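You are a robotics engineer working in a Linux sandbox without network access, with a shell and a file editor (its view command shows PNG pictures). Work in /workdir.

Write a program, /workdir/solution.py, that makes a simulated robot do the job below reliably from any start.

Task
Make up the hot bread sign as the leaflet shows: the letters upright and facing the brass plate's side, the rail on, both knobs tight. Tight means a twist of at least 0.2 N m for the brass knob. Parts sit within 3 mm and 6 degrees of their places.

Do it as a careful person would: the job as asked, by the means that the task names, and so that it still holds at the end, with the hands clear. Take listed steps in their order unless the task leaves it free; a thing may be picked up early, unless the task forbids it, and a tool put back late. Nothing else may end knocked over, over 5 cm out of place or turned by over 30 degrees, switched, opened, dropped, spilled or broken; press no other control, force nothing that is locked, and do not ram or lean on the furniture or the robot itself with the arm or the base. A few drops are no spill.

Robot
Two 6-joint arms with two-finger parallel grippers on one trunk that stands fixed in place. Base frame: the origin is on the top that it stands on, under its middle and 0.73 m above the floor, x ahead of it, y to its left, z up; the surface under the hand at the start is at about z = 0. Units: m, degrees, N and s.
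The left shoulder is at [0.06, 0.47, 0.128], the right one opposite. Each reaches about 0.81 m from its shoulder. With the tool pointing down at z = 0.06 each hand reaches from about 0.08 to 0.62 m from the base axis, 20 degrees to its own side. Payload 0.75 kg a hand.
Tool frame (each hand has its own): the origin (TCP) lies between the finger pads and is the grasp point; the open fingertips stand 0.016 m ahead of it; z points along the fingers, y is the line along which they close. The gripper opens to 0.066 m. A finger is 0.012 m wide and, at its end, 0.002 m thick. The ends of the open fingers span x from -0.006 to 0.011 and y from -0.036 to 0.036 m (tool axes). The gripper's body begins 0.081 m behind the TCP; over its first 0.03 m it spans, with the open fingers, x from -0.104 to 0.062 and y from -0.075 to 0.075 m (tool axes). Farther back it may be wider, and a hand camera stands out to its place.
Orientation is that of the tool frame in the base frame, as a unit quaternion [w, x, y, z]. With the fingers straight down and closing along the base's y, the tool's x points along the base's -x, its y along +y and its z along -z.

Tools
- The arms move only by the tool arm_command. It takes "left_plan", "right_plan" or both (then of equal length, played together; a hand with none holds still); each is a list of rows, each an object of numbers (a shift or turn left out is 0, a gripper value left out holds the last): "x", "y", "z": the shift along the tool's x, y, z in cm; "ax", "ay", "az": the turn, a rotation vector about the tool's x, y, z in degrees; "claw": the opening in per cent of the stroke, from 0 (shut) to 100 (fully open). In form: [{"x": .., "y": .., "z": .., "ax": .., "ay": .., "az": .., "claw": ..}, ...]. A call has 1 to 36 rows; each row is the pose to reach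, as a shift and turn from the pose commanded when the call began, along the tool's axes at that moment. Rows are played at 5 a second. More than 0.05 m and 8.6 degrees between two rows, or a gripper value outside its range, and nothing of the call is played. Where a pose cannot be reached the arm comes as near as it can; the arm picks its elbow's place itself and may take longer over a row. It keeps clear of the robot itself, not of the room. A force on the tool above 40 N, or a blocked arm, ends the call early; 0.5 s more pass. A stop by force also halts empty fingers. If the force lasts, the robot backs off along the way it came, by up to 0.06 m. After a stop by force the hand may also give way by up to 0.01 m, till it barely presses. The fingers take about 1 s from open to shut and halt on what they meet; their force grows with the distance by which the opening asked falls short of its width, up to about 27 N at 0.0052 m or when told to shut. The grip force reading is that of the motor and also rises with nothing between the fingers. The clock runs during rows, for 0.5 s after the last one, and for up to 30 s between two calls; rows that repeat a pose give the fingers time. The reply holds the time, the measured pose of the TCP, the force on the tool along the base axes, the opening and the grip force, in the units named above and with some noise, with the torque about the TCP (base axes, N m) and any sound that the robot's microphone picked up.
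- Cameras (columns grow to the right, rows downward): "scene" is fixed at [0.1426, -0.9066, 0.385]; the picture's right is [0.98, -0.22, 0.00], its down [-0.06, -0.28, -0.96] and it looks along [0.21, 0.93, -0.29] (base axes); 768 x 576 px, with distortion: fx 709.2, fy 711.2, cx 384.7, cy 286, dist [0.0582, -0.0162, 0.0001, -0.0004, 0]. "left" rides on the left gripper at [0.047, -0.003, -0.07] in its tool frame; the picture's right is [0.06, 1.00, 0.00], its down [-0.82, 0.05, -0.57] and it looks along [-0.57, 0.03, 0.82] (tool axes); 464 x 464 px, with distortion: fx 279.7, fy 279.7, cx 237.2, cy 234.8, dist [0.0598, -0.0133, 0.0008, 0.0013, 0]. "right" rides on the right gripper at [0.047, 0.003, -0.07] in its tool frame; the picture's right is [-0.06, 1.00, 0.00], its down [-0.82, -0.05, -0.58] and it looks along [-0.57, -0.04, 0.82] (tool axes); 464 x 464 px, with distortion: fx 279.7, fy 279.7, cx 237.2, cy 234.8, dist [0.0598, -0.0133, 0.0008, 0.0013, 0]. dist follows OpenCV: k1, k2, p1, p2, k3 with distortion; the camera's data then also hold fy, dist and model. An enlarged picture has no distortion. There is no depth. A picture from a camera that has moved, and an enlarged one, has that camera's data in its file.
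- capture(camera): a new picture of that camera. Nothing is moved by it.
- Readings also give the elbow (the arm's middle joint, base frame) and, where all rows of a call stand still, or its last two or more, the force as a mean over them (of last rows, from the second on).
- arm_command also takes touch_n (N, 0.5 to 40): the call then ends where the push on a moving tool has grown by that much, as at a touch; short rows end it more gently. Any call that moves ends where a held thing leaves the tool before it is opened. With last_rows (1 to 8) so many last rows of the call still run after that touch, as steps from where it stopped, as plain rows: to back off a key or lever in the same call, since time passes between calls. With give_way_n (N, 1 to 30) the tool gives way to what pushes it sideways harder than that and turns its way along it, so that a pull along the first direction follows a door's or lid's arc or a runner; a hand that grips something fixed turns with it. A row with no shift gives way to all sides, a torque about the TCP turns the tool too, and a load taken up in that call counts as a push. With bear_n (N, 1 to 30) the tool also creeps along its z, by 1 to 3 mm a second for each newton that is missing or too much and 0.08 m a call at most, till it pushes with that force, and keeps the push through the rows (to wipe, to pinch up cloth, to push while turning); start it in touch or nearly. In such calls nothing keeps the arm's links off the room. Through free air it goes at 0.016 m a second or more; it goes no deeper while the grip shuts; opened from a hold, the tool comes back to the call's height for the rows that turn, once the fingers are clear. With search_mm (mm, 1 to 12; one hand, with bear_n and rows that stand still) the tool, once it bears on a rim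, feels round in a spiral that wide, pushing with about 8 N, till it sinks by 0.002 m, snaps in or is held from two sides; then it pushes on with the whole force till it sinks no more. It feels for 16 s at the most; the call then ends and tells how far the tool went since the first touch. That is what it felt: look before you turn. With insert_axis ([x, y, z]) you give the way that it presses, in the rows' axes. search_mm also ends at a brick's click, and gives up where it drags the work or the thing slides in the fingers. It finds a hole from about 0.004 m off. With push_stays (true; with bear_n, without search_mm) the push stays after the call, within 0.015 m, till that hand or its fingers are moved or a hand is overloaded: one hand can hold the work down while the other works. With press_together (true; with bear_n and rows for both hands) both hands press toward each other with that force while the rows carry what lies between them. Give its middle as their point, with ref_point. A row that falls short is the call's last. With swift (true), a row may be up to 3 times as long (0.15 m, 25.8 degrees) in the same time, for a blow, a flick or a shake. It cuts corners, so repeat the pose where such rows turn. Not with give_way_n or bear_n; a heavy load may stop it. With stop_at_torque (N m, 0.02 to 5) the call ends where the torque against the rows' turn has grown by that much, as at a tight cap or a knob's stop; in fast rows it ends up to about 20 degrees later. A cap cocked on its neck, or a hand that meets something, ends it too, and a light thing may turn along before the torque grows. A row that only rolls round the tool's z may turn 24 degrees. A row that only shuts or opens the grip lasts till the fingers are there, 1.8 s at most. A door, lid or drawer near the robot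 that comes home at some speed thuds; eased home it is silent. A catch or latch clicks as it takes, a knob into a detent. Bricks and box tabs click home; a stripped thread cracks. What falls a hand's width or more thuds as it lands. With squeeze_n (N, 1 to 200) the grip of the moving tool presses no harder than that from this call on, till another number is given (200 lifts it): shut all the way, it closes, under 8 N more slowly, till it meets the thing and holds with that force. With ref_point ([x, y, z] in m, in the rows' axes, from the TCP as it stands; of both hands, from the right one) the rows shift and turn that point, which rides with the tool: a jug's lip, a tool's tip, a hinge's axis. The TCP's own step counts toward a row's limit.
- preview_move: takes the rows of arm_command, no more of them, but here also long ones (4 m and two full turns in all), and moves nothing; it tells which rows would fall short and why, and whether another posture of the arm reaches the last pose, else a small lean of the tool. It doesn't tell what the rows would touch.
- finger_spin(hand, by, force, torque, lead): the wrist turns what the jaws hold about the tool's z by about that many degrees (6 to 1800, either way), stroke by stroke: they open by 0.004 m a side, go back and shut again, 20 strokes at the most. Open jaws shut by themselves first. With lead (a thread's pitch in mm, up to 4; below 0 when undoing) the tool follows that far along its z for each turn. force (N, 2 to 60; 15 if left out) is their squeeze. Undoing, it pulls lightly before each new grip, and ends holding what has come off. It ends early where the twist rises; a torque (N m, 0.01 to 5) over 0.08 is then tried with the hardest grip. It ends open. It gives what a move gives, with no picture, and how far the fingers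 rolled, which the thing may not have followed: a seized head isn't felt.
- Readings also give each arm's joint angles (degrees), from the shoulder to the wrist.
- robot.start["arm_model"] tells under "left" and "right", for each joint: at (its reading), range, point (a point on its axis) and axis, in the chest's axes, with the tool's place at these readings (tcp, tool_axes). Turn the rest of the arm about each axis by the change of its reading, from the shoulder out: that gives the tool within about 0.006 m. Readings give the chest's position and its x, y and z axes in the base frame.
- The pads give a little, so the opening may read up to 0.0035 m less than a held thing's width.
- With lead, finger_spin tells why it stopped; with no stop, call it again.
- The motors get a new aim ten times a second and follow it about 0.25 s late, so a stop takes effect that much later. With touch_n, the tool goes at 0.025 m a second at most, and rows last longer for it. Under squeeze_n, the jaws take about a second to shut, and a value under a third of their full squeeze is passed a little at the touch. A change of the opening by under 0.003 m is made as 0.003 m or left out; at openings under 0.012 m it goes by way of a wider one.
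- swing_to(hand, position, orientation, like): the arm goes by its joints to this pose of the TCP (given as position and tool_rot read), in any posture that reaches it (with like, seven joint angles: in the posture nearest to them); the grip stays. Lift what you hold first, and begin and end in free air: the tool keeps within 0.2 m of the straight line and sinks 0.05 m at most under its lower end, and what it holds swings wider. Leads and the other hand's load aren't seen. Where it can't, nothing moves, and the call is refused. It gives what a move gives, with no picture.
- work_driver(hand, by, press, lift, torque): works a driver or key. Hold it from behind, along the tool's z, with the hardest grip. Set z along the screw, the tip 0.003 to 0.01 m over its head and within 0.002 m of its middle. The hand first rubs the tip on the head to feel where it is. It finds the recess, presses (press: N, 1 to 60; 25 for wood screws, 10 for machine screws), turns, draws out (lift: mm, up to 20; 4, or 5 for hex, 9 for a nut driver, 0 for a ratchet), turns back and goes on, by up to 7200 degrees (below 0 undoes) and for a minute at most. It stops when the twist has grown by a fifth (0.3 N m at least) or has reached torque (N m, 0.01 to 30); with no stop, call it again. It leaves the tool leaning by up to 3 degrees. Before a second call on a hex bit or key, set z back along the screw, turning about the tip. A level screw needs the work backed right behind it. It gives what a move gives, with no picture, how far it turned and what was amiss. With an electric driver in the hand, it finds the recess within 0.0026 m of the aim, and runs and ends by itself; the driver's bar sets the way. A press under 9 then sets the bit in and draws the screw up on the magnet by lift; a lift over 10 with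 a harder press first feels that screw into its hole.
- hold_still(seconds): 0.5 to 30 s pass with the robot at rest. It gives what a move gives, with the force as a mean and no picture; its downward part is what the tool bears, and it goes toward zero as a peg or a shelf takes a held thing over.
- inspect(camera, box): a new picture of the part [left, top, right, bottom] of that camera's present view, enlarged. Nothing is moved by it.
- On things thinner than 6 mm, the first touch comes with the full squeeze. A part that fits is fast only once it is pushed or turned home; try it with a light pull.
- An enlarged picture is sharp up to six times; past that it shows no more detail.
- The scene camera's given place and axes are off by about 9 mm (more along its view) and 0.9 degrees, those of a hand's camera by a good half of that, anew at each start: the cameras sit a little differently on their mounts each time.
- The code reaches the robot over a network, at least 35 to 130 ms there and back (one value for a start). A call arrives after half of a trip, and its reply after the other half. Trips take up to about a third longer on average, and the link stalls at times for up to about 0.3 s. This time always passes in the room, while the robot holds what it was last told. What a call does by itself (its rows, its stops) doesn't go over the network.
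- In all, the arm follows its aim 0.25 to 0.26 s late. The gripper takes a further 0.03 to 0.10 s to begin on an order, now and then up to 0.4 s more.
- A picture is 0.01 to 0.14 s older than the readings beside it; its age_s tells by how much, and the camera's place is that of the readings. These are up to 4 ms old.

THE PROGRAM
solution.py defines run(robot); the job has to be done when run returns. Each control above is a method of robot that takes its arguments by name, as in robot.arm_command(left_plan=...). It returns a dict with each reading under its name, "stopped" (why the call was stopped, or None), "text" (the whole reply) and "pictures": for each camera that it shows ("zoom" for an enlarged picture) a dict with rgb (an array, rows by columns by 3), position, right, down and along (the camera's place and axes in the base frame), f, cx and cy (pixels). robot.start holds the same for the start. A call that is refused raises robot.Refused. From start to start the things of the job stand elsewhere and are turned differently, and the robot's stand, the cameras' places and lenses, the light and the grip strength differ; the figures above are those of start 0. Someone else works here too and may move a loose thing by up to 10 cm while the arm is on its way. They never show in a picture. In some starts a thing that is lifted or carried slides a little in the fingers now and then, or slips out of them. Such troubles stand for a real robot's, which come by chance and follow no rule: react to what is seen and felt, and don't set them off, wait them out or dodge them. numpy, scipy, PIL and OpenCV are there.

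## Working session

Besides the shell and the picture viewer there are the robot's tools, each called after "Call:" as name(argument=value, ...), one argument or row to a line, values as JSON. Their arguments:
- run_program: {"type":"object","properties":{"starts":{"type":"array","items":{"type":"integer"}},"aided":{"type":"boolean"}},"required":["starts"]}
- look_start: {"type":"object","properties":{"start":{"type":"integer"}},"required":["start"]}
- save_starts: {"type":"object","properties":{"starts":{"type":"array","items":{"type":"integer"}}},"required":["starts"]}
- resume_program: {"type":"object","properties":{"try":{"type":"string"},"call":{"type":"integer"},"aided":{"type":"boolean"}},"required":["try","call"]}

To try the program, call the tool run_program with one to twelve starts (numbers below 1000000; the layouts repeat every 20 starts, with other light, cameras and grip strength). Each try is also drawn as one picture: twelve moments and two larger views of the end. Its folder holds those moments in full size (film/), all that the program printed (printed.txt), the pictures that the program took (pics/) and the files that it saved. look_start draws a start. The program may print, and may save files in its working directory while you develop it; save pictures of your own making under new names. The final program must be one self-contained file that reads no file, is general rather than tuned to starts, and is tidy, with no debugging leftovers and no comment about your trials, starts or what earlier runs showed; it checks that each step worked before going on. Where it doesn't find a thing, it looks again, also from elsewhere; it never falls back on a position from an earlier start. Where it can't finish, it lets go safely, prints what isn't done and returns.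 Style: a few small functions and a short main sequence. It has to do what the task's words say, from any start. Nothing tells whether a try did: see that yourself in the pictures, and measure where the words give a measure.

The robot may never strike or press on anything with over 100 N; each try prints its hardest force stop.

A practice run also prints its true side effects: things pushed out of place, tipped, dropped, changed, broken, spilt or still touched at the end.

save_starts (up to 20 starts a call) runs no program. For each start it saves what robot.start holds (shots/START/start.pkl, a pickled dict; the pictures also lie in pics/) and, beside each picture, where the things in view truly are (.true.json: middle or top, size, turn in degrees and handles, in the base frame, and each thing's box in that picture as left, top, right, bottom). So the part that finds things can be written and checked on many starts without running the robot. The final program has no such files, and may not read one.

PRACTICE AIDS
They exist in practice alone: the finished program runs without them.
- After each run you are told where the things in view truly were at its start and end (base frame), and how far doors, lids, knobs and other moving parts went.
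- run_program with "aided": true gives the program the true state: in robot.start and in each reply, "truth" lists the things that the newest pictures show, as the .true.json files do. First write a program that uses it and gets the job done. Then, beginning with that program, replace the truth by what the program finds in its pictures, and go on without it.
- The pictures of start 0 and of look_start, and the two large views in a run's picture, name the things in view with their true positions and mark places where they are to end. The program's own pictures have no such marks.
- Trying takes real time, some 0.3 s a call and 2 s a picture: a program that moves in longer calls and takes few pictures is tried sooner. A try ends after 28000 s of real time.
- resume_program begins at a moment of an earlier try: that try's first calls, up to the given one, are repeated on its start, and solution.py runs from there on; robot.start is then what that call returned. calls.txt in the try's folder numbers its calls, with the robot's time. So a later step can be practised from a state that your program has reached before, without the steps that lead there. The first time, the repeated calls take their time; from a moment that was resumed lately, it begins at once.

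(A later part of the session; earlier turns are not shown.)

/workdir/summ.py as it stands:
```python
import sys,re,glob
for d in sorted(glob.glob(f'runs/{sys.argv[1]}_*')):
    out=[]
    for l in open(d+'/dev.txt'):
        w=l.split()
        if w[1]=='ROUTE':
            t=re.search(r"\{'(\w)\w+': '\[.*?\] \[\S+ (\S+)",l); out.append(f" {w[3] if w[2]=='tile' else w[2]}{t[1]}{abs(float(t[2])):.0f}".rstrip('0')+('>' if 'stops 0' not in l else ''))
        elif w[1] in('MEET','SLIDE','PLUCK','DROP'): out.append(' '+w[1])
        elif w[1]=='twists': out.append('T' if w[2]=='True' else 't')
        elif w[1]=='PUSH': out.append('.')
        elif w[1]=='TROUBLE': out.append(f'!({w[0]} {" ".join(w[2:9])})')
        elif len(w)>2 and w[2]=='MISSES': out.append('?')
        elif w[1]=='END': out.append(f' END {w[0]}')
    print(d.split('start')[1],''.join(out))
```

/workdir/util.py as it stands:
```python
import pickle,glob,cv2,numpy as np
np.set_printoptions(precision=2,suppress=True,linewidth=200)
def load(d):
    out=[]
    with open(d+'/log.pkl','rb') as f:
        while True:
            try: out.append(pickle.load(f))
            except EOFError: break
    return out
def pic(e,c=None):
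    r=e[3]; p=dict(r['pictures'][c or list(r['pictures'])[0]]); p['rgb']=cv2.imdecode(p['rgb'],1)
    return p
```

Call:
run_program(
  starts=[152,114,115,122,123,125,102,105,160,161,166,167],
  aided=true,
)

```text
start 152: the program ran to its end; ended at 2059 s after 1321 calls; force stops 0; side effects: none; picture: runs/030_start152/film.png
truly, at the start (base frame, m): sign base middle [0.276, -0.008, 0.048], turned -89.0 degrees; letter e tile middle [0.204, 0.417, 0.035], turned -74.0 degrees; letter q tile middle [0.217, 0.373, 0.035], turned -74.0 degrees; letter t tile middle [0.262, 0.434, 0.055], turned -74.0 degrees; letter n tile middle [0.274, 0.39, 0.055], turned -74.0 degrees; letter u tile middle [0.21, -0.319, 0.035], turned -88.0 degrees; letter p tile middle [0.212, -0.365, 0.035], turned -88.0 degrees; letter o tile middle [0.27, -0.317, 0.055], turned -88.0 degrees; letter e tile middle [0.272, -0.362, 0.055], turned -88.0 degrees; accented letter a tile middle [0.274, -0.408, 0.055], turned -88.0 degrees; sign rail middle [0.172, -0.028, 0.008], turned 89.0 degrees; brass knob middle [0.357, 0.268, 0.013], turned -25.0 degrees; brass knob middle [0.495, -0.268, 0.013], turned -13.0 degrees; rail rest middle [0.38, 0.02, 0.009], turned -90.0 degrees; leaflet middle [0.532, 0.034, 0.133], turned -91.0 degrees; letter block middle [0.243, -0.364, 0.018], turned -88.0 degrees
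truly, at the end (base frame, m): sign base middle [0.275, -0.008, 0.048], turned -90.0 degrees; letter e tile middle [0.276, -0.163, 0.045], turned -90.0 degrees; letter q tile middle [0.275, 0.017, 0.045], turned -90.0 degrees; letter t tile middle [0.276, -0.127, 0.045], turned -90.0 degrees; letter n tile middle [0.276, -0.091, 0.045], turned -90.0 degrees; letter u tile middle [0.275, -0.018, 0.045], turned -90.0 degrees; letter p tile middle [0.274, 0.147, 0.045], turned -90.0 degrees; letter o tile middle [0.275, 0.076, 0.045], turned -90.0 degrees; letter e tile middle [0.276, -0.055, 0.045], turned -90.0 degrees; accented letter a tile middle [0.275, 0.111, 0.045], turned -90.0 degrees; sign rail middle [0.276, -0.008, 0.078], turned 90.0 degrees; brass knob middle [0.701, 0.894, 0.013], turned -111.0 degrees; brass knob middle [0.277, -0.2, 0.098], turned 59.0 degrees; letter f tile middle [0.288, 0.345, 0.055], turned -74.0 degrees; letter block middle [0.247, 0.381, 0.018], turned -74.0 degrees; letter a tile middle [0.23, 0.329, 0.035], turned -74.0 degrees
Setback: the arm fell short: None
Setback: the arm fell short: None
Setback: the arm fell short: None
Setback: the arm fell short: None
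Setback: the rail is no longer where it was
Setback: the knob is no longer where it was
Setback: the base is no longer where it was
Setback: the knob is no longer where it was
Setback: cannot tell how the knob lies
Setback: cannot tell how the knob lies
Setback: cannot tell how the knob lies
Setback: cannot tell how the knob lies
Setback: cannot tell how the knob lies
Setback: cannot tell how the knob lies
Setback: cannot tell how the knob lies
Not done: the knobs (too many setbacks).

start 114: the program ran to its end; ended at 1669 s after 1308 calls; force stops 0; side effects: none; picture: runs/030_start114/film.png
truly, at the start (base frame, m): sign base middle [0.293, -0.025, 0.048], turned -90.0 degrees; letter e tile middle [0.256, 0.34, 0.035], turned -55.0 degrees; letter q tile middle [0.283, 0.302, 0.035], turned -55.0 degrees; letter t tile middle [0.305, 0.374, 0.055], turned -55.0 degrees; letter n tile middle [0.332, 0.337, 0.055], turned -55.0 degrees; letter u tile middle [0.226, -0.369, 0.035], turned -86.0 degrees; letter p tile middle [0.23, -0.414, 0.035], turned -86.0 degrees; letter o tile middle [0.286, -0.364, 0.055], turned -86.0 degrees; letter e tile middle [0.29, -0.41, 0.055], turned -86.0 degrees; accented letter a tile middle [0.293, -0.456, 0.055], turned -86.0 degrees; sign rail middle [0.509, 0.044, 0.008], turned -91.0 degrees; brass knob middle [0.573, 0.262, 0.013], turned 131.0 degrees; brass knob middle [0.365, -0.111, 0.013], turned -90.0 degrees; letter f tile middle [0.358, 0.299, 0.055], turned -55.0 degrees; letter block middle [0.308, 0.32, 0.018], turned -55.0 degrees; letter a tile middle [0.309, 0.265, 0.035], turned -55.0 degrees
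truly, at the end (base frame, m): sign base middle [0.293, -0.025, 0.048], turned -90.0 degrees; letter e tile middle [0.292, -0.18, 0.045], turned -90.0 degrees; letter q tile middle [0.293, 0.0, 0.045], turned -90.0 degrees; letter t tile middle [0.292, -0.144, 0.045], turned -90.0 degrees; letter n tile middle [0.292, -0.108, 0.045], turned -90.0 degrees; letter u tile middle [0.292, -0.036, 0.045], turned -90.0 degrees; letter p tile middle [0.293, 0.13, 0.045], turned -90.0 degrees; letter o tile middle [0.293, 0.059, 0.045], turned -90.0 degrees; letter e tile middle [0.292, -0.071, 0.045], turned -90.0 degrees; accented letter a tile middle [0.293, 0.094, 0.045], turned -90.0 degrees; sign rail middle [0.292, -0.025, 0.078], turned 90.0 degrees; brass knob middle [0.294, 0.167, 0.098], turned -177.0 degrees; brass knob middle [0.292, -0.217, 0.099], turned -160.0 degrees; letter r tile middle [0.234, -0.46, 0.035], turned -86.0 degrees; letter block middle [0.261, -0.412, 0.018], turned -86.0 degrees; letter f tile middle [0.358, 0.299, 0.055], turned -55.0 degrees
Setback: the tile does not go in
Setback: the arm fell short: stopped in row 5 (left hand): the held thing left the tool; the commanded pose is now the measured one

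start 115: the program ran to its end; ended at 1271 s after 975 calls; force stops 0; side effects: none; picture: runs/030_start115/film.png
truly, at the start (base frame, m): sign base middle [0.256, -0.005, 0.048], turned -94.0 degrees; letter e tile middle [0.202, 0.439, 0.035], turned -105.0 degrees; letter q tile middle [0.19, 0.395, 0.035], turned -105.0 degrees; letter t tile middle [0.26, 0.423, 0.055], turned -105.0 degrees; letter n tile middle [0.248, 0.379, 0.055], turned -105.0 degrees; letter u tile middle [0.194, -0.322, 0.035], turned -69.0 degrees; letter p tile middle [0.211, -0.364, 0.035], turned -69.0 degrees; letter o tile middle [0.25, -0.3, 0.055], turned -69.0 degrees; letter e tile middle [0.267, -0.342, 0.055], turned -69.0 degrees; accented letter a tile middle [0.284, -0.385, 0.055], turned -69.0 degrees; sign rail middle [0.405, -0.036, 0.026], turned -90.0 degrees; brass knob middle [0.547, 0.297, 0.013], turned -4.0 degrees; brass knob middle [0.47, -0.346, 0.013], turned -41.0 degrees; rail rest middle [0.405, -0.036, 0.009], turned -90.0 degrees; leaflet middle [0.588, -0.061, 0.133], turned -88.0 degrees; letter r tile middle [0.228, -0.407, 0.035], turned -69.0 degrees
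truly, at the end (base frame, m): sign base middle [0.256, -0.005, 0.048], turned -95.0 degrees; letter e tile middle [0.243, -0.159, 0.045], turned -94.0 degrees; letter q tile middle [0.257, 0.02, 0.045], turned -94.0 degrees; letter t tile middle [0.246, -0.124, 0.045], turned -95.0 degrees; letter n tile middle [0.249, -0.088, 0.045], turned -95.0 degrees; letter u tile middle [0.254, -0.016, 0.045], turned -94.0 degrees; letter p tile middle [0.268, 0.149, 0.045], turned -94.0 degrees; letter o tile middle [0.262, 0.078, 0.045], turned -94.0 degrees; letter e tile middle [0.251, -0.051, 0.045], turned -94.0 degrees; accented letter a tile middle [0.265, 0.114, 0.045], turned -94.0 degrees; sign rail middle [0.256, -0.005, 0.078], turned -95.0 degrees; brass knob middle [0.598, 0.287, 0.013], turned -4.0 degrees; brass knob middle [0.24, -0.196, 0.098], turned -64.0 degrees; letter r tile middle [0.228, -0.408, 0.035], turned -69.0 degrees; letter block middle [0.24, -0.354, 0.018], turned -69.0 degrees
Setback: the rail is no longer where it was
Setback: the knob is no longer where it was
Setback: cannot tell how the knob lies
Setback: cannot tell how the knob lies
Setback: cannot tell how the knob lies
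Setback: cannot tell how the knob lies
Setback: cannot tell how the knob lies
Setback: cannot tell how the knob lies
Setback: cannot tell how the knob lies
Not done: the knobs (too many setbacks).

start 122: the program ran to its end; ended at 1079 s after 894 calls; force stops 0; side effects: none; picture: runs/030_start122/film.png
truly, at the start (base frame, m): sign base middle [0.25, 0.021, 0.048], turned 73.0 degrees; letter e tile middle [0.307, 0.442, 0.035], turned -79.0 degrees; letter q tile middle [0.316, 0.397, 0.035], turned -79.0 degrees; letter t tile middle [0.366, 0.453, 0.055], turned -79.0 degrees; letter n tile middle [0.375, 0.408, 0.055], turned -79.0 degrees; letter u tile middle [0.376, -0.314, 0.035], turned -53.0 degrees; letter p tile middle [0.403, -0.351, 0.035], turned -53.0 degrees; letter o tile middle [0.424, -0.279, 0.055], turned -53.0 degrees; letter e tile middle [0.451, -0.316, 0.055], turned -53.0 degrees; accented letter a tile middle [0.479, -0.353, 0.055], turned -53.0 degrees; sign rail middle [0.417, 0.07, 0.026], turned -88.0 degrees; brass knob middle [0.497, 0.157, 0.013], turned 89.0 degrees; brass knob middle [0.185, -0.422, 0.013], turned 96.0 degrees; letter block middle [0.346, 0.402, 0.018], turned -79.0 degrees; letter f tile middle [0.383, 0.363, 0.055], turned -79.0 degrees; letter r tile middle [0.431, -0.388, 0.035], turned -53.0 degrees
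truly, at the end (base frame, m): sign base middle [0.249, 0.022, 0.048], turned 73.0 degrees; letter e tile middle [0.263, 0.067, 0.045], turned 74.0 degrees; letter q tile middle [0.243, -0.002, 0.045], turned 73.0 degrees; letter t tile middle [0.284, 0.136, 0.045], turned 73.0 degrees; letter n tile middle [0.274, 0.101, 0.045], turned 73.0 degrees; letter u tile middle [0.253, 0.032, 0.045], turned 74.0 degrees; letter p tile middle [0.206, -0.126, 0.045], turned 74.0 degrees; letter o tile middle [0.227, -0.057, 0.045], turned 73.0 degrees; letter e tile middle [0.294, 0.17, 0.045], turned 73.0 degrees; accented letter a tile middle [0.216, -0.092, 0.045], turned 74.0 degrees; sign rail middle [0.25, 0.022, 0.078], turned -106.0 degrees; brass knob middle [0.304, 0.206, 0.098], turned 146.0 degrees; brass knob middle [0.195, -0.162, 0.098], turned 35.0 degrees; letter f tile middle [0.384, 0.363, 0.055], turned -79.0 degrees; letter a tile middle [0.325, 0.352, 0.035], turned -79.0 degrees; letter block middle [0.346, 0.403, 0.018], turned -79.0 degrees

start 123: the program ran to its end; ended at 1109 s after 608 calls; force stops 0; side effects: none; picture: runs/030_start123/film.png
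truly, at the start (base frame, m): sign base middle [0.232, 0.102, 0.048], turned -92.0 degrees; letter e tile middle [0.238, 0.479, 0.035], turned -93.0 degrees; letter q tile middle [0.235, 0.433, 0.035], turned -93.0 degrees; letter t tile middle [0.298, 0.476, 0.055], turned -93.0 degrees; letter n tile middle [0.295, 0.43, 0.055], turned -93.0 degrees; letter u tile middle [0.188, -0.16, 0.035], turned -99.0 degrees; letter p tile middle [0.181, -0.206, 0.035], turned -99.0 degrees; letter o tile middle [0.247, -0.17, 0.055], turned -99.0 degrees; letter e tile middle [0.24, -0.215, 0.055], turned -99.0 degrees; accented letter a tile middle [0.232, -0.261, 0.055], turned -99.0 degrees; sign rail middle [0.379, 0.06, 0.026], turned -80.0 degrees; brass knob middle [0.401, 0.536, 0.013], turned -167.0 degrees; brass knob middle [0.382, -0.205, 0.013], turned 154.0 degrees; letter block middle [0.211, -0.211, 0.018], turned -99.0 degrees; rail rest middle [0.379, 0.06, 0.009], turned -80.0 degrees; letter r tile middle [0.173, -0.251, 0.035], turned -99.0 degrees
truly, at the end (base frame, m): sign base middle [0.232, 0.102, 0.048], turned -92.0 degrees; letter e tile middle [0.238, 0.479, 0.035], turned -93.0 degrees; letter q tile middle [0.235, 0.433, 0.035], turned -93.0 degrees; letter t tile middle [0.298, 0.476, 0.055], turned -93.0 degrees; letter n tile middle [0.295, 0.43, 0.055], turned -93.0 degrees; letter u tile middle [0.188, -0.16, 0.035], turned -99.0 degrees; letter p tile middle [0.238, 0.258, 0.045], turned -93.0 degrees; letter o tile middle [0.118, 0.001, 0.005], turned -90.0 degrees; letter e tile middle [0.24, -0.215, 0.055], turned -99.0 degrees; accented letter a tile middle [0.237, 0.222, 0.045], turned -92.0 degrees; sign rail middle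 [0.379, 0.06, 0.026], turned -80.0 degrees; brass knob middle [0.401, 0.536, 0.013], turned -167.0 degrees; brass knob middle [0.382, -0.205, 0.013], turned 154.0 degrees; letter f tile middle [0.293, 0.384, 0.055], turned -93.0 degrees; letter a tile middle [0.233, 0.387, 0.035], turned -93.0 degrees; letter block middle [0.266, 0.432, 0.018], turned -93.0 degrees
Setback: the tile is no longer where it was
Setback: the tile cannot be gripped where it lies
Setback: the tile cannot be gripped where it lies
Setback: the tile cannot be gripped where it lies
Setback: the tile cannot be gripped where it lies
Setback: the tile cannot be gripped where it lies
Setback: the tile cannot be gripped where it lies
Setback: the tile cannot be gripped where it lies
Not done: the letters, the rail, the knobs (too many setbacks).

start 125: the program ran to its end; ended at 1477 s after 1110 calls; force stops 0; side effects: none; picture: runs/030_start125/film.png
truly, at the start (base frame, m): sign base middle [0.302, -0.02, 0.048], turned -88.0 degrees; letter e tile middle [0.307, 0.395, 0.035], turned -87.0 degrees; letter q tile middle [0.309, 0.349, 0.035], turned -87.0 degrees; letter t tile middle [0.367, 0.398, 0.055], turned -87.0 degrees; letter n tile middle [0.369, 0.352, 0.055], turned -87.0 degrees; letter u tile middle [0.326, -0.305, 0.035], turned -88.0 degrees; letter p tile middle [0.327, -0.351, 0.035], turned -88.0 degrees; letter o tile middle [0.386, -0.302, 0.055], turned -88.0 degrees; letter e tile middle [0.387, -0.348, 0.055], turned -88.0 degrees; accented letter a tile middle [0.389, -0.394, 0.055], turned -88.0 degrees; sign rail middle [0.403, 0.016, 0.026], turned -95.0 degrees; brass knob middle [0.463, 0.296, 0.013], turned 24.0 degrees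; rail rest middle [0.422, 0.028, 0.009], turned -86.0 degrees; letter r tile middle [0.329, -0.397, 0.035], turned -88.0 degrees; letter block middle [0.358, -0.349, 0.018], turned -88.0 degrees; letter a tile middle [0.312, 0.303, 0.035], turned -87.0 degrees
truly, at the end (base frame, m): sign base middle [0.3, -0.02, 0.048], turned -88.0 degrees; letter e tile middle [0.304, -0.175, 0.045], turned -89.0 degrees; letter q tile middle [0.299, 0.005, 0.045], turned -88.0 degrees; letter t tile middle [0.303, -0.139, 0.045], turned -88.0 degrees; letter n tile middle [0.302, -0.103, 0.045], turned -88.0 degrees; letter u tile middle [0.3, -0.031, 0.045], turned -88.0 degrees; letter p tile middle [0.296, 0.135, 0.045], turned -89.0 degrees; letter o tile middle [0.298, 0.063, 0.045], turned -88.0 degrees; letter e tile middle [0.301, -0.067, 0.045], turned -88.0 degrees; accented letter a tile middle [0.297, 0.099, 0.045], turned -88.0 degrees; sign rail middle [0.301, -0.021, 0.078], turned -89.0 degrees; brass knob middle [0.295, 0.172, 0.098], turned -79.0 degrees; brass knob middle [0.305, -0.212, 0.098], turned -117.0 degrees; letter r tile middle [0.33, -0.396, 0.035], turned -88.0 degrees; letter f tile middle [0.372, 0.306, 0.055], turned -87.0 degrees; letter a tile middle [0.312, 0.303, 0.035], turned -87.0 degrees
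Setback: the base is no longer where it was

start 102: the program ran to its end; ended at 1147 s after 961 calls; force stops 0; side effects: none; picture: runs/030_start102/film.png
truly, at the start (base frame, m): sign base middle [0.25, 0.021, 0.048], turned 73.0 degrees; letter e tile middle [0.307, 0.442, 0.035], turned -79.0 degrees; letter q tile middle [0.316, 0.397, 0.035], turned -79.0 degrees; letter t tile middle [0.366, 0.453, 0.055], turned -79.0 degrees; letter n tile middle [0.375, 0.408, 0.055], turned -79.0 degrees; letter u tile middle [0.376, -0.314, 0.035], turned -53.0 degrees; letter p tile middle [0.403, -0.351, 0.035], turned -53.0 degrees; letter o tile middle [0.424, -0.279, 0.055], turned -53.0 degrees; letter e tile middle [0.451, -0.316, 0.055], turned -53.0 degrees; accented letter a tile middle [0.479, -0.353, 0.055], turned -53.0 degrees; sign rail middle [0.417, 0.07, 0.026], turned -88.0 degrees; brass knob middle [0.185, -0.422, 0.013], turned 96.0 degrees; letter block middle [0.346, 0.402, 0.018], turned -79.0 degrees; letter f tile middle [0.383, 0.363, 0.055], turned -79.0 degrees; letter r tile middle [0.431, -0.388, 0.035], turned -53.0 degrees; letter block middle [0.428, -0.333, 0.018], turned -53.0 degrees
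truly, at the end (base frame, m): sign base middle [0.248, 0.02, 0.048], turned 74.0 degrees; letter e tile middle [0.262, 0.064, 0.045], turned 74.0 degrees; letter q tile middle [0.241, -0.005, 0.045], turned 74.0 degrees; letter t tile middle [0.282, 0.133, 0.045], turned 73.0 degrees; letter n tile middle [0.272, 0.099, 0.045], turned 74.0 degrees; letter u tile middle [0.252, 0.03, 0.045], turned 74.0 degrees; letter p tile middle [0.205, -0.129, 0.045], turned 74.0 degrees; letter o tile middle [0.225, -0.06, 0.045], turned 73.0 degrees; letter e tile middle [0.292, 0.168, 0.045], turned 74.0 degrees; accented letter a tile middle [0.215, -0.094, 0.045], turned 74.0 degrees; sign rail middle [0.248, 0.02, 0.078], turned -106.0 degrees; brass knob middle [0.302, 0.204, 0.098], turned 82.0 degrees; brass knob middle [0.194, -0.165, 0.098], turned -87.0 degrees; letter f tile middle [0.384, 0.363, 0.055], turned -79.0 degrees; letter a tile middle [0.325, 0.351, 0.035], turned -79.0 degrees; letter block middle [0.346, 0.402, 0.018], turned -79.0 degrees

start 105: the program ran to its end; ended at 1387 s after 1041 calls; force stops 0; side effects: none; picture: runs/030_start105/film.png
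truly, at the start (base frame, m): sign base middle [0.302, -0.02, 0.048], turned -88.0 degrees; letter e tile middle [0.307, 0.395, 0.035], turned -87.0 degrees; letter q tile middle [0.309, 0.349, 0.035], turned -87.0 degrees; letter t tile middle [0.367, 0.398, 0.055], turned -87.0 degrees; letter n tile middle [0.369, 0.352, 0.055], turned -87.0 degrees; letter u tile middle [0.326, -0.305, 0.035], turned -88.0 degrees; letter p tile middle [0.327, -0.351, 0.035], turned -88.0 degrees; letter o tile middle [0.386, -0.302, 0.055], turned -88.0 degrees; letter e tile middle [0.387, -0.348, 0.055], turned -88.0 degrees; accented letter a tile middle [0.389, -0.394, 0.055], turned -88.0 degrees; sign rail middle [0.403, 0.016, 0.026], turned -95.0 degrees; brass knob middle [0.463, 0.296, 0.013], turned 24.0 degrees; brass knob middle [0.177, -0.189, 0.013], turned -74.0 degrees; rail rest middle [0.422, 0.028, 0.009], turned -86.0 degrees; letter f tile middle [0.372, 0.306, 0.055], turned -87.0 degrees; letter a tile middle [0.312, 0.303, 0.035], turned -87.0 degrees
truly, at the end (base frame, m): sign base middle [0.3, -0.019, 0.048], turned -88.0 degrees; letter e tile middle [0.304, -0.174, 0.045], turned -88.0 degrees; letter q tile middle [0.299, 0.006, 0.045], turned -88.0 degrees; letter t tile middle [0.304, -0.138, 0.045], turned -88.0 degrees; letter n tile middle [0.302, -0.102, 0.045], turned -88.0 degrees; letter u tile middle [0.3, -0.03, 0.045], turned -88.0 degrees; letter p tile middle [0.294, 0.136, 0.045], turned -88.0 degrees; letter o tile middle [0.297, 0.064, 0.045], turned -87.0 degrees; letter e tile middle [0.301, -0.066, 0.045], turned -88.0 degrees; accented letter a tile middle [0.296, 0.1, 0.045], turned -88.0 degrees; sign rail middle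 [0.3, -0.019, 0.078], turned -88.0 degrees; brass knob middle [0.293, 0.173, 0.098], turned -50.0 degrees; letter r tile middle [0.33, -0.397, 0.035], turned -88.0 degrees; letter f tile middle [0.372, 0.306, 0.055], turned -87.0 degrees; letter a tile middle [0.312, 0.303, 0.035], turned -87.0 degrees; letter block middle [0.358, -0.349, 0.018], turned -88.0 degrees
Setback: the rail is no longer where it was

start 160: the program ran to its end; ended at 1158 s after 1007 calls; force stops 0; side effects: none; picture: runs/030_start160/film.png
truly, at the start (base frame, m): sign base middle [0.291, 0.0, 0.048], turned -84.0 degrees; letter e tile middle [0.231, 0.373, 0.035], turned -67.0 degrees; letter q tile middle [0.249, 0.33, 0.035], turned -67.0 degrees; letter t tile middle [0.286, 0.396, 0.055], turned -67.0 degrees; letter n tile middle [0.304, 0.354, 0.055], turned -67.0 degrees; letter u tile middle [0.227, -0.301, 0.035], turned -85.0 degrees; letter p tile middle [0.23, -0.347, 0.035], turned -85.0 degrees; letter o tile middle [0.286, -0.296, 0.055], turned -85.0 degrees; letter e tile middle [0.29, -0.342, 0.055], turned -85.0 degrees; accented letter a tile middle [0.294, -0.388, 0.055], turned -85.0 degrees; sign rail middle [0.438, -0.004, 0.026], turned -89.0 degrees; brass knob middle [0.512, 0.215, 0.013], turned -165.0 degrees; brass knob middle [0.52, -0.388, 0.013], turned -123.0 degrees; letter f tile middle [0.322, 0.311, 0.055], turned -67.0 degrees; letter block middle [0.261, -0.345, 0.018], turned -85.0 degrees; letter r tile middle [0.234, -0.393, 0.035], turned -85.0 degrees
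truly, at the end (base frame, m): sign base middle [0.289, 0.0, 0.048], turned -84.0 degrees; letter e tile middle [0.305, -0.154, 0.045], turned -84.0 degrees; letter q tile middle [0.286, 0.025, 0.045], turned -84.0 degrees; letter t tile middle [0.301, -0.118, 0.045], turned -84.0 degrees; letter n tile middle [0.297, -0.082, 0.045], turned -84.0 degrees; letter u tile middle [0.29, -0.01, 0.045], turned -84.0 degrees; letter p tile middle [0.273, 0.154, 0.045], turned -84.0 degrees; letter o tile middle [0.28, 0.083, 0.045], turned -84.0 degrees; letter e tile middle [0.294, -0.046, 0.045], turned -84.0 degrees; accented letter a tile middle [0.276, 0.118, 0.045], turned -84.0 degrees; sign rail middle [0.289, 0.0, 0.077], turned -84.0 degrees; brass knob middle [0.269, 0.191, 0.098], turned 94.0 degrees; brass knob middle [0.309, -0.191, 0.098], turned -156.0 degrees; letter f tile middle [0.323, 0.312, 0.055], turned -67.0 degrees; letter block middle [0.278, 0.343, 0.018], turned -67.0 degrees; letter r tile middle [0.234, -0.393, 0.035], turned -85.0 degrees

start 161: the program ran to its end; ended at 1172 s after 990 calls; force stops 0; side effects: none; picture: runs/030_start161/film.png
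truly, at the start (base frame, m): sign base middle [0.266, 0.045, 0.048], turned -74.0 degrees; letter e tile middle [0.357, 0.423, 0.035], turned -90.0 degrees; letter q tile middle [0.357, 0.377, 0.035], turned -90.0 degrees; letter t tile middle [0.417, 0.423, 0.055], turned -90.0 degrees; letter n tile middle [0.417, 0.377, 0.055], turned -90.0 degrees; letter u tile middle [0.18, -0.256, 0.035], turned -81.0 degrees; letter p tile middle [0.187, -0.302, 0.035], turned -81.0 degrees; letter o tile middle [0.239, -0.247, 0.055], turned -81.0 degrees; letter e tile middle [0.246, -0.293, 0.055], turned -81.0 degrees; accented letter a tile middle [0.253, -0.338, 0.055], turned -81.0 degrees; sign rail middle [0.436, 0.031, 0.026], turned -99.0 degrees; brass knob middle [0.181, 0.416, 0.013], turned 164.0 degrees; brass knob middle [0.512, -0.254, 0.013], turned -27.0 degrees; rail rest middle [0.436, 0.031, 0.009], turned -99.0 degrees; letter block middle [0.217, -0.297, 0.018], turned -81.0 degrees; letter f tile middle [0.417, 0.331, 0.055], turned -90.0 degrees
truly, at the end (base frame, m): sign base middle [0.265, 0.045, 0.048], turned -74.0 degrees; letter e tile middle [0.308, -0.104, 0.045], turned -74.0 degrees; letter q tile middle [0.257, 0.069, 0.045], turned -74.0 degrees; letter t tile middle [0.298, -0.069, 0.045], turned -74.0 degrees; letter n tile middle [0.288, -0.035, 0.045], turned -74.0 degrees; letter u tile middle [0.268, 0.034, 0.045], turned -74.0 degrees; letter p tile middle [0.221, 0.193, 0.045], turned -74.0 degrees; letter o tile middle [0.241, 0.124, 0.045], turned -74.0 degrees; letter e tile middle [0.278, 0.0, 0.045], turned -74.0 degrees; accented letter a tile middle [0.231, 0.159, 0.045], turned -74.0 degrees; sign rail middle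 [0.265, 0.046, 0.078], turned -74.0 degrees; brass knob middle [0.211, 0.229, 0.098], turned 140.0 degrees; brass knob middle [0.319, -0.139, 0.098], turned 152.0 degrees; letter a tile middle [0.357, 0.331, 0.035], turned -90.0 degrees; letter f tile middle [0.417, 0.331, 0.055], turned -90.0 degrees; letter block middle [0.388, 0.377, 0.018], turned -90.0 degrees

start 166: the program ran to its end; ended at 1217 s after 1000 calls; force stops 0; side effects: none; picture: runs/030_start166/film.png
truly, at the start (base frame, m): sign base middle [0.331, -0.004, 0.048], turned -91.0 degrees; letter e tile middle [0.213, 0.376, 0.035], turned -74.0 degrees; letter q tile middle [0.226, 0.332, 0.035], turned -74.0 degrees; letter t tile middle [0.271, 0.393, 0.055], turned -74.0 degrees; letter n tile middle [0.284, 0.349, 0.055], turned -74.0 degrees; letter u tile middle [0.22, -0.342, 0.035], turned -104.0 degrees; letter p tile middle [0.209, -0.387, 0.035], turned -104.0 degrees; letter o tile middle [0.278, -0.357, 0.055], turned -104.0 degrees; letter e tile middle [0.267, -0.402, 0.055], turned -104.0 degrees; accented letter a tile middle [0.256, -0.446, 0.055], turned -104.0 degrees; sign rail middle [0.429, -0.025, 0.026], turned -87.0 degrees; brass knob middle [0.143, -0.003, 0.013], turned -7.0 degrees; brass knob middle [0.45, -0.362, 0.013], turned -107.0 degrees; letter f tile middle [0.297, 0.304, 0.055], turned -74.0 degrees; letter block middle [0.255, 0.34, 0.018], turned -74.0 degrees; letter a tile middle [0.239, 0.288, 0.035], turned -74.0 degrees
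truly, at the end (base frame, m): sign base middle [0.328, -0.005, 0.048], turned -91.0 degrees; letter e tile middle [0.325, -0.159, 0.045], turned -91.0 degrees; letter q tile middle [0.328, 0.02, 0.045], turned -91.0 degrees; letter t tile middle [0.326, -0.124, 0.045], turned -90.0 degrees; letter n tile middle [0.326, -0.088, 0.045], turned -90.0 degrees; letter u tile middle [0.327, -0.016, 0.045], turned -91.0 degrees; letter p tile middle [0.329, 0.15, 0.045], turned -90.0 degrees; letter o tile middle [0.329, 0.078, 0.045], turned -91.0 degrees; letter e tile middle [0.327, -0.051, 0.045], turned -90.0 degrees; accented letter a tile middle [0.329, 0.114, 0.045], turned -90.0 degrees; sign rail middle [0.328, -0.005, 0.078], turned -91.0 degrees; brass knob middle [0.33, 0.187, 0.098], turned -84.0 degrees; brass knob middle [0.325, -0.197, 0.098], turned -120.0 degrees; letter f tile middle [0.297, 0.305, 0.055], turned -74.0 degrees; letter block middle [0.256, 0.34, 0.018], turned -74.0 degrees; letter r tile middle [0.198, -0.431, 0.035], turned -104.0 degrees

start 167: the program ran to its end; ended at 1126 s after 943 calls; force stops 0; side effects: none; picture: runs/030_start167/film.png
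truly, at the start (base frame, m): sign base middle [0.191, 0.095, 0.048], turned -85.0 degrees; letter e tile middle [0.223, 0.487, 0.035], turned -94.0 degrees; letter q tile middle [0.22, 0.441, 0.035], turned -94.0 degrees; letter t tile middle [0.283, 0.483, 0.055], turned -94.0 degrees; letter n tile middle [0.28, 0.437, 0.055], turned -94.0 degrees; letter u tile middle [0.199, -0.216, 0.035], turned -67.0 degrees; letter p tile middle [0.217, -0.258, 0.035], turned -67.0 degrees; letter o tile middle [0.254, -0.193, 0.055], turned -67.0 degrees; letter e tile middle [0.272, -0.235, 0.055], turned -67.0 degrees; accented letter a tile middle [0.29, -0.277, 0.055], turned -67.0 degrees; sign rail middle [0.311, 0.1, 0.026], turned -85.0 degrees; brass knob middle [0.516, 0.431, 0.013], turned 16.0 degrees; brass knob middle [0.454, -0.234, 0.013], turned 153.0 degrees; rail rest middle [0.311, 0.1, 0.009], turned -85.0 degrees; letter block middle [0.245, -0.246, 0.018], turned -67.0 degrees; letter r tile middle [0.235, -0.301, 0.035], turned -67.0 degrees
truly, at the end (base frame, m): sign base middle [0.19, 0.095, 0.048], turned -85.0 degrees; letter e tile middle [0.203, -0.059, 0.045], turned -85.0 degrees; letter q tile middle [0.187, 0.12, 0.045], turned -85.0 degrees; letter t tile middle [0.199, -0.023, 0.045], turned -85.0 degrees; letter n tile middle [0.197, 0.012, 0.045], turned -85.0 degrees; letter p tile middle [0.176, 0.249, 0.045], turned -85.0 degrees; accented letter a tile middle [0.179, 0.214, 0.045], turned -85.0 degrees; sign rail middle [0.19, 0.096, 0.078], turned -85.0 degrees; brass knob middle [0.173, 0.287, 0.098], turned -56.0 degrees; letter f tile middle [0.277, 0.391, 0.055], turned -93.0 degrees; letter a tile middle [0.217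, 0.395, 0.035], turned -93.0 degrees; letter block middle [0.25, 0.439, 0.018], turned -93.0 degrees; letter r tile middle [0.235, -0.3, 0.035], turned -67.0 degrees; letter block middle [0.246, -0.246, 0.018], turned -68.0 degrees
```

```bash
cd /workdir && python summ.py 030; grep -h "TROUBLE\|REPLY" runs/030_start152/dev.txt | cut -c1-250 | head -30
```

```text
102  Pr.. Ãr.... Or.... Ql.. Ur12... El.. Nl... Tl.. Er>?. El... raill.. knobr2>. knobr..tttttttT knobl..tttttttTT END 961
105 ? Pr>?. Pl.. Ãr>?. Ãl.. Or22.. Ql12.. Ur... Er.... Nl>. Nr.. Tl>. Tr.. El>. Er..? raill!(542 the rail is no longer where it) raill.. knobr..tttttttTtT knobl....tttttttT END 1041
114  Pr>. Pl.. Ãr>. Ãl............!(315 the tile does not go in). Ãl12.. Or22..... Ql12.. Ur.. Er.. Nl>. Nr.. Tl>. Tr.. El>. Er.. SLIDE. MEET!(754 the arm fell short: stopped in row) MEET?. raill.. knobr..tttttttT knobl2>?. knobl..tttttttTtT END 1308
115  Pr>. Pl.. Ãr>. Ãl.. Or22..... Ql>. Ql... Ur.. Er.. Nl22.. Tl>. Tr.. El22>?. Er.. raill?!(548 the rail is no longer where it) raill.. knobr..tttttttT knobl?!(804 the knob is no longer where it)?!(828 cannot tell how the knob lies)?!(851 cannot tell how the knob lies)?!(876 cannot tell how the knob lies)?!(899 cannot tell how the knob lies)?!(924 cannot tell how the knob lies)?!(947 cannot tell how the knob lies)?!(970 cannot tell how the knob lies)!(970 too many setbacks) END 975
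122  Pr.. Ãr.. Or.. Ql.. Ur12.. El.. Nl.. Tl.. Er>. El.. raill.. knobr2>?. knobr..tttttttTT knobl..tttttttTtTT END 894
123  Pr>. Pl.. Ãr>. Ãl.. Or>.?!(229 the tile is no longer where it)!(283 the tile cannot be gripped where it)!(336 the tile cannot be gripped where it)!(390 the tile cannot be gripped where it)!(441 the tile cannot be gripped where it)!(494 the tile cannot be gripped where it)!(547 the tile cannot be gripped where it)!(601 the tile cannot be gripped where it)!(601 too many setbacks) END 608
125  Pr>. Pl.. Ãr>. Ãl...... Or22.. Ql12!(304 the base is no longer where it)?. Qr12.. Ur.. Er... Nl>. Nr.. Tl>. Tr.. El>. Er... raill.. knobr..tttttttTtTT knobl..tttttttTT END 1110
152 !(6 the arm fell short: None)!(11 the arm fell short: None)!(13 the arm fell short: None)!(18 the arm fell short: None)!(22 the arm fell short: None)!(27 the arm fell short: None)!(31 the arm fell short: None) Pr>. Pl.. Ãr>. Ãl.. Or22... Ql.. Ur... Er... Nl22........ Tl>??. Tr.. El12>??. Er.. raill..?!(655 the rail is no longer where it) knobr?!(676 the knob is no longer where it)?? knobr2>?. knobr?!(745 the base is no longer where it)??. knobr..tttttttTT knobl.?..?!(1041 the knob is no longer where it)???!(1149 cannot tell how the knob lies)!(1178 cannot tell how the knob lies)!(1207 cannot tell how the knob lies)!(1226 cannot tell how the knob lies)!(1255 cannot tell how the knob lies)!(1287 cannot tell how the knob lies)!(1316 cannot tell how the knob lies)!(1316 too many setbacks) END 1321
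160  Pr>. Pl.. Ãr>. Ãl.. Or22.. Ql.. Ur... Er.. Nl22... Tl>. Tr.. El>. Er..... raill.. knobr..tttttttT knobl..tttttttTT END 1007
161  Pr>. Pl.. Ãr>. Ãl.. Or>. Ol.. Ql.. Ur12.. Er12.. Nl12.. Tl22.... El>?. Er.. raill.. knobr..tttttttTtTT knobl2>. knobl..tttttttTtT END 990
166  Pr>?. Pl.. Ãr>?. Ãl.. Or>. Ol... Ql12... Ur12.. Er.. Nl>. Nr.. Tl>. Tr.. El>. Er.. raill.. knobr?..tttttttTT knobl..tttttttT END 1000
167  Pr>. Pl.. Ãr>. Ãl.... Or>. Ol.... Ql... Ur22.. Er12.. Nl... Tl12.. El12.. raill.. knobr..tttttttTT knobl..tttttttT END 943
6 TROUBLE the arm fell short: None
9 REPLY {'left hand out of reach, approached as far as the arm can': 'row 1 (row 1: joint 3, 5 at its end (1 is at the shoulder); short by 0.02 m and 1.0 degrees)'}
11 TROUBLE the arm fell short: None
13 TROUBLE the arm fell short: None
18 TROUBLE the arm fell short: None
22 TROUBLE the arm fell short: None
27 TROUBLE the arm fell short: None
31 TROUBLE the arm fell short: None
655 TROUBLE the rail is no longer where it was
676 TROUBLE the knob is no longer where it was
745 TROUBLE the base is no longer where it was
1041 TROUBLE the knob is no longer where it was
1149 TROUBLE cannot tell how the knob lies
1178 TROUBLE cannot tell how the knob lies
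1207 TROUBLE cannot tell how the knob lies
1226 TROUBLE cannot tell how the knob lies
1255 TROUBLE cannot tell how the knob lies
1287 TROUBLE cannot tell how the knob lies
1316 TROUBLE cannot tell how the knob lies
1316 TROUBLE too many setbacks
```

```bash
cd /workdir && for s in 115 123; do echo == $s; n=$(grep -n TROUBLE runs/030_start$s/dev.txt | sed -n "$([ $s = 115 ] && echo 2 || echo 1)p" | cut -d: -f1); sed -n "$((n-14)),$((n+22))p" runs/030_start$s/dev.txt | cut -c1-220; done; cat tr.py
```

```text
== 115
741 twists False [-4, -3, 5, 6, 7, 3, 5, 6, 7, -3, 9, 0, 9, 1] 0.0246
745 r sees knob 0.92/78 d[0.1 0.1 -0.4] [0. 0.1 0. ] -> [192. 0. 87.3] [0. 0.1 -51.6]
745 settle 0 [array([-0.03, -0.09, 0.75])]
761 twists False [-4, -3, -1, 8, 8, 7, 1, 7, 5, 10, 5, 2, 10, 2] 0.025
765 r sees knob 0.94/80 d[0.4 0.1 -0.1] [0. 0.1 -0. ] -> [192. 0. 86.5] [0. 0.1 -52. ]
765 settle 0 [array([0.08, -0.42, 0.73])]
781 twists False [0, 1, -1, 8, 9, 8, 9, 6, 5, 9, 10, 0, -2, 8] 0.0248
785 r sees knob 0.90/80 d[0.2 -0.1 -0.1] [0.1 0.1 0. ] -> [192. 0. 85.7] [0. 0.1 -51.3]
788 settle 3 [array([0.03, -0.21, 0.3 ])]
793 twists True [34, 49, 33] 0.0249
796 r sees knob 0.78/78 0.77/78 d[0.1 -0.1 0.1] [-0. 0. -0.] -> [192. 0. 85.7] [0. 0.1 -51.3]
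796 ROUTE knob from [556.6 305.8 -0. ] [-0. -0. -1.3] stops 0 to [282.6 193.1 90.9] [0. -0. -4.2] {'left': '[-1.5 -2.6 18. ] [180. 0. 60.]'} 0.2
802 l sees knob 1.00/62 d[-0.4 1.4 -0.6] [0. 0. -2.2] -> [556.4 306.6 -0. ] [-0. 0. -3.4]
804 l MISSES knob 0.01/76 0.01/76 -> [556.4 306.6 -0. ] [-0. 0. -3.4]
804 TROUBLE the knob is no longer where it was
813 recognise base 1 True 0.70/343 [272. 8. 0.] [0. 0. -93.]
818 recognise base 2 True 0.69/343 0.59/333 [272.3 -0.6 -0.1] [-0. -0. -93.9]
821 recognise knob 1 True 0.77/116 [608. 300. 0.] [0. 0. 0.]
824 recognise knob 2 True 1.00/62 0.99/62 [604. 301.7 19.2] [33. -15.6 -83.2]
827 l MISSES base 0.00/0 -> [272.2 -0.6 -0.1] [-0. -0. -93.9]
828 TROUBLE cannot tell how the knob lies
836 recognise base 1 True 0.70/350 [272. 8. 0.] [0. 0. -93.]
841 recognise base 2 True 0.70/349 0.60/314 [272.9 17.8 -0. ] [-0. 0. -93.5]
844 recognise knob 1 True 1.00/62 [608. 300. 0.] [0. 0. 0.]
847 recognise knob 2 True 0.76/109 0.77/108 [597.3 298.3 16. ] [122.8 6. 97.8]
850 l MISSES base 0.00/0 -> [272.9 17.9 -0. ] [-0. 0. -93.5]
851 TROUBLE cannot tell how the knob lies
859 recognise base 1 True 0.65/351 [268. -4. 0.] [0. 0. -93.]
864 recognise base 2 True 0.65/348 0.86/300 [269.8 2.8 -0.1] [-0. 0. -93.7]
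869 recognise knob 1 True 0.79/101 [604. 300. 0.] [0. 0. 0.]
872 recognise knob 2 True 1.00/62 1.00/62 [614.1 297.9 4.5] [39.5 2.2 -100.1]
875 l MISSES base 0.00/0 -> [269.7 2.7 -0.1] [-0. 0. -93.7]
876 TROUBLE cannot tell how the knob lies
882 recognise base 1 True 0.61/368 [272. -4. 0.] [0. 0. -93.]
887 recognise base 2 True 0.62/368 0.81/298 [270.3 1.7 -0.1] [-0. 0. -93.4]
892 recognise knob 1 True 1.00/62 [604. 300. 0.] [0. 0. 0.]
895 recognise knob 2 True 1.00/62 1.00/62 [614.8 298. 2.7] [30.9 22.5 -123.6]
== 123
210 r sees letter rack 0.90/236 d[0. 0.3 0.3] [0. 0.1 -0.1] -> [199.1 -211.7 0. ] [0. 0. -99.3]
212 r sees letter rack 0.92/207 d[-0.3 -0.4 0.5] [-0.1 -0.1 0. ] -> [199.1 -211.6 0. ] [0. 0. -99.3]
213 settle 1 [array([0.27, 0.2 , 0.69])]
217 r sees tile 0.90/75 d[-0. 0.5 0.2] [-0.1 0.2 0.1] -> [-1.3 -0.5 50.9] [179.9 -0.2 -0.1]
221 settle 0 [array([-0.65, 0.95, -1.59])]
222 r sees base 0.99/118 d[-0. -0.2 -0.5] [-0. 0. 0.] -> [220.3 101.7 0. ] [0. 0. -92.2]
222 r sees tile 0.89/76 d[-0.1 -0.1 -0.2] [-0.2 -0.1 0. ] -> [-1.4 -0.4 51. ] [179.7 -0.1 -0.1]
223 settle 1 [array([0.46, -0.63, -0.07])]
224 r sees base 0.95/66 d[-0.3 0.2 0.3] [0. -0. 0.] -> [220.3 101.8 0. ] [0. 0. -92.2]
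224 r sees tile 1.00/76 d[-0. -0. -0.1] [-0.1 -0.1 -0. ] -> [-1.4 -0.4 51.1] [179.6 -0.1 -0.1]
225 settle 1 [array([0.89, 0.52, -0.24])]
226 PUSH [(array([-0.36, 0.17, 2.62]), [-0.4, -8.0, 7.8])]
226 let go at [104.5 -81.2 0.6] [0.1 0.4 2.3] [(0.0082, [-0.4, -8.0, 7.8])]
229 r MISSES tile 0.23/98 0.38/98 -> [135. 0. 0.] [0. 0. -90.]
229 TROUBLE the tile is no longer where it was
238 recognise base 1 True 0.92/610 [220. 88. 0.] [0. 0. -90.]
241 recognise base 2 True 0.92/610 0.82/534 [220. 101.9 -0. ] [-0. -0. -92.3]
244 recognise tile 1 True 1.00/94 [108. 4. 0.] [0. 0. 0.]
249 recognise tile 2 True 0.99/94 1.00/100 [77.1 1.5 -2.4] [89.7 12.6 90. ]
254 l sees base 0.97/308 d[-0.4 0.5 -0.2] [0. 0. 0.] -> [220. 102.1 -0.1] [-0. -0. -92.3]
260 r sees base 0.90/249 d[0.4 0.2 0. ] [0. -0. 0.2] -> [220.2 102.1 -0. ] [-0. -0. -92.3]
266 l sees base 1.00/211 d[-0.1 0.6 0.3] [0.1 -0. 0.1] -> [220.2 102.1 -0. ] [-0. -0. -92.2]
267 recognise tile 3 True 0.97/94 1.00/94 0.99/94 [77.1 -0.1 3.3] [89.8 1.8 90.2]
270 l sees tile 0.91/97 d[0.1 0.1 -0.5] [-0.5 -0.2 1.1] -> [77.1 -0.1 3.2] [89.3 0.7 90. ]
274 l sees tile 0.91/97 d[-0. -0. -0.1] [-0.2 0. 0.3] -> [77.1 -0.1 3.1] [89.1 0.3 90.1]
278 l sees tile 0.83/100 0.62/100 d[0.1 -0.8 -1. ] [-1.3 0.1 0.1] -> [76.6 -0. 2.4] [87.8 0.2 90.1]
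282 l sees tile 0.94/97 d[-0.2 -0.4 -0.4] [-0.5 0.1 -0.1] -> [76.5 -0.1 2.1] [87.3 0.3 90.2]
283 TROUBLE the tile cannot be gripped where it lies
289 recognise base 1 True 0.96/527 [220. 84. 0.] [0. 0. -90.]
292 recognise base 2 True 0.96/527 0.94/605 [220.9 101.9 0. ] [0. -0. -92.3]
297 recognise tile 1 True 1.00/97 [108. 4. 0.] [0. 0. 0.]
302 recognise tile 2 True 0.99/94 0.99/100 [78. 0.8 -1.4] [89.8 12.8 89.9]
307 l sees base 0.97/315 d[-0.1 0.2 -0.4] [-0. 0. -0.] -> [220.8 102. -0. ] [0. -0. -92.3]
313 r sees base 0.91/255 d[0.8 -0. -0.2] [-0. -0.1 0.1] -> [220.9 101.9 -0. ] [0. -0. -92.3]
319 l sees base 1.00/209 d[-0.2 0.1 0.4] [0. -0. 0.1] -> [220.9 101.9 0. ] [0. -0. -92.3]
320 recognise tile 3 True 0.96/94 0.99/97 0.99/94 [77.6 -0.2 3.4] [89.8 1.8 90.1]
323 l sees tile 0.82/97 0.71/97 d[0.2 0.1 -0.6] [-0.4 -0.1 1. ] -> [77.6 -0.1 3.3] [89.4 0.9 90.1]
import sys
from util import *
d,name,a,b=sys.argv[1],sys.argv[2],int(sys.argv[3]),int(sys.argv[4])
for n,c,kw,r in load(d):
    if a<=n<=b and r:
        t=[(list((np.array(t['centre'])*1000).round(1).tolist()),t['yaw'],t['tilt']) for t in r.get('truth',[]) if name in t['name']]
        s=' '.join(f"{k[0]}{(np.array(r[k+'_position'])*1000).round(1).tolist()} F{r[k+'_force']} w{r[k+'_width']*1000:.1f}" for k in('left','right') if k+'_plan' in kw)
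        print(n,c[:3],kw.get('camera',''),s,t or '')
```

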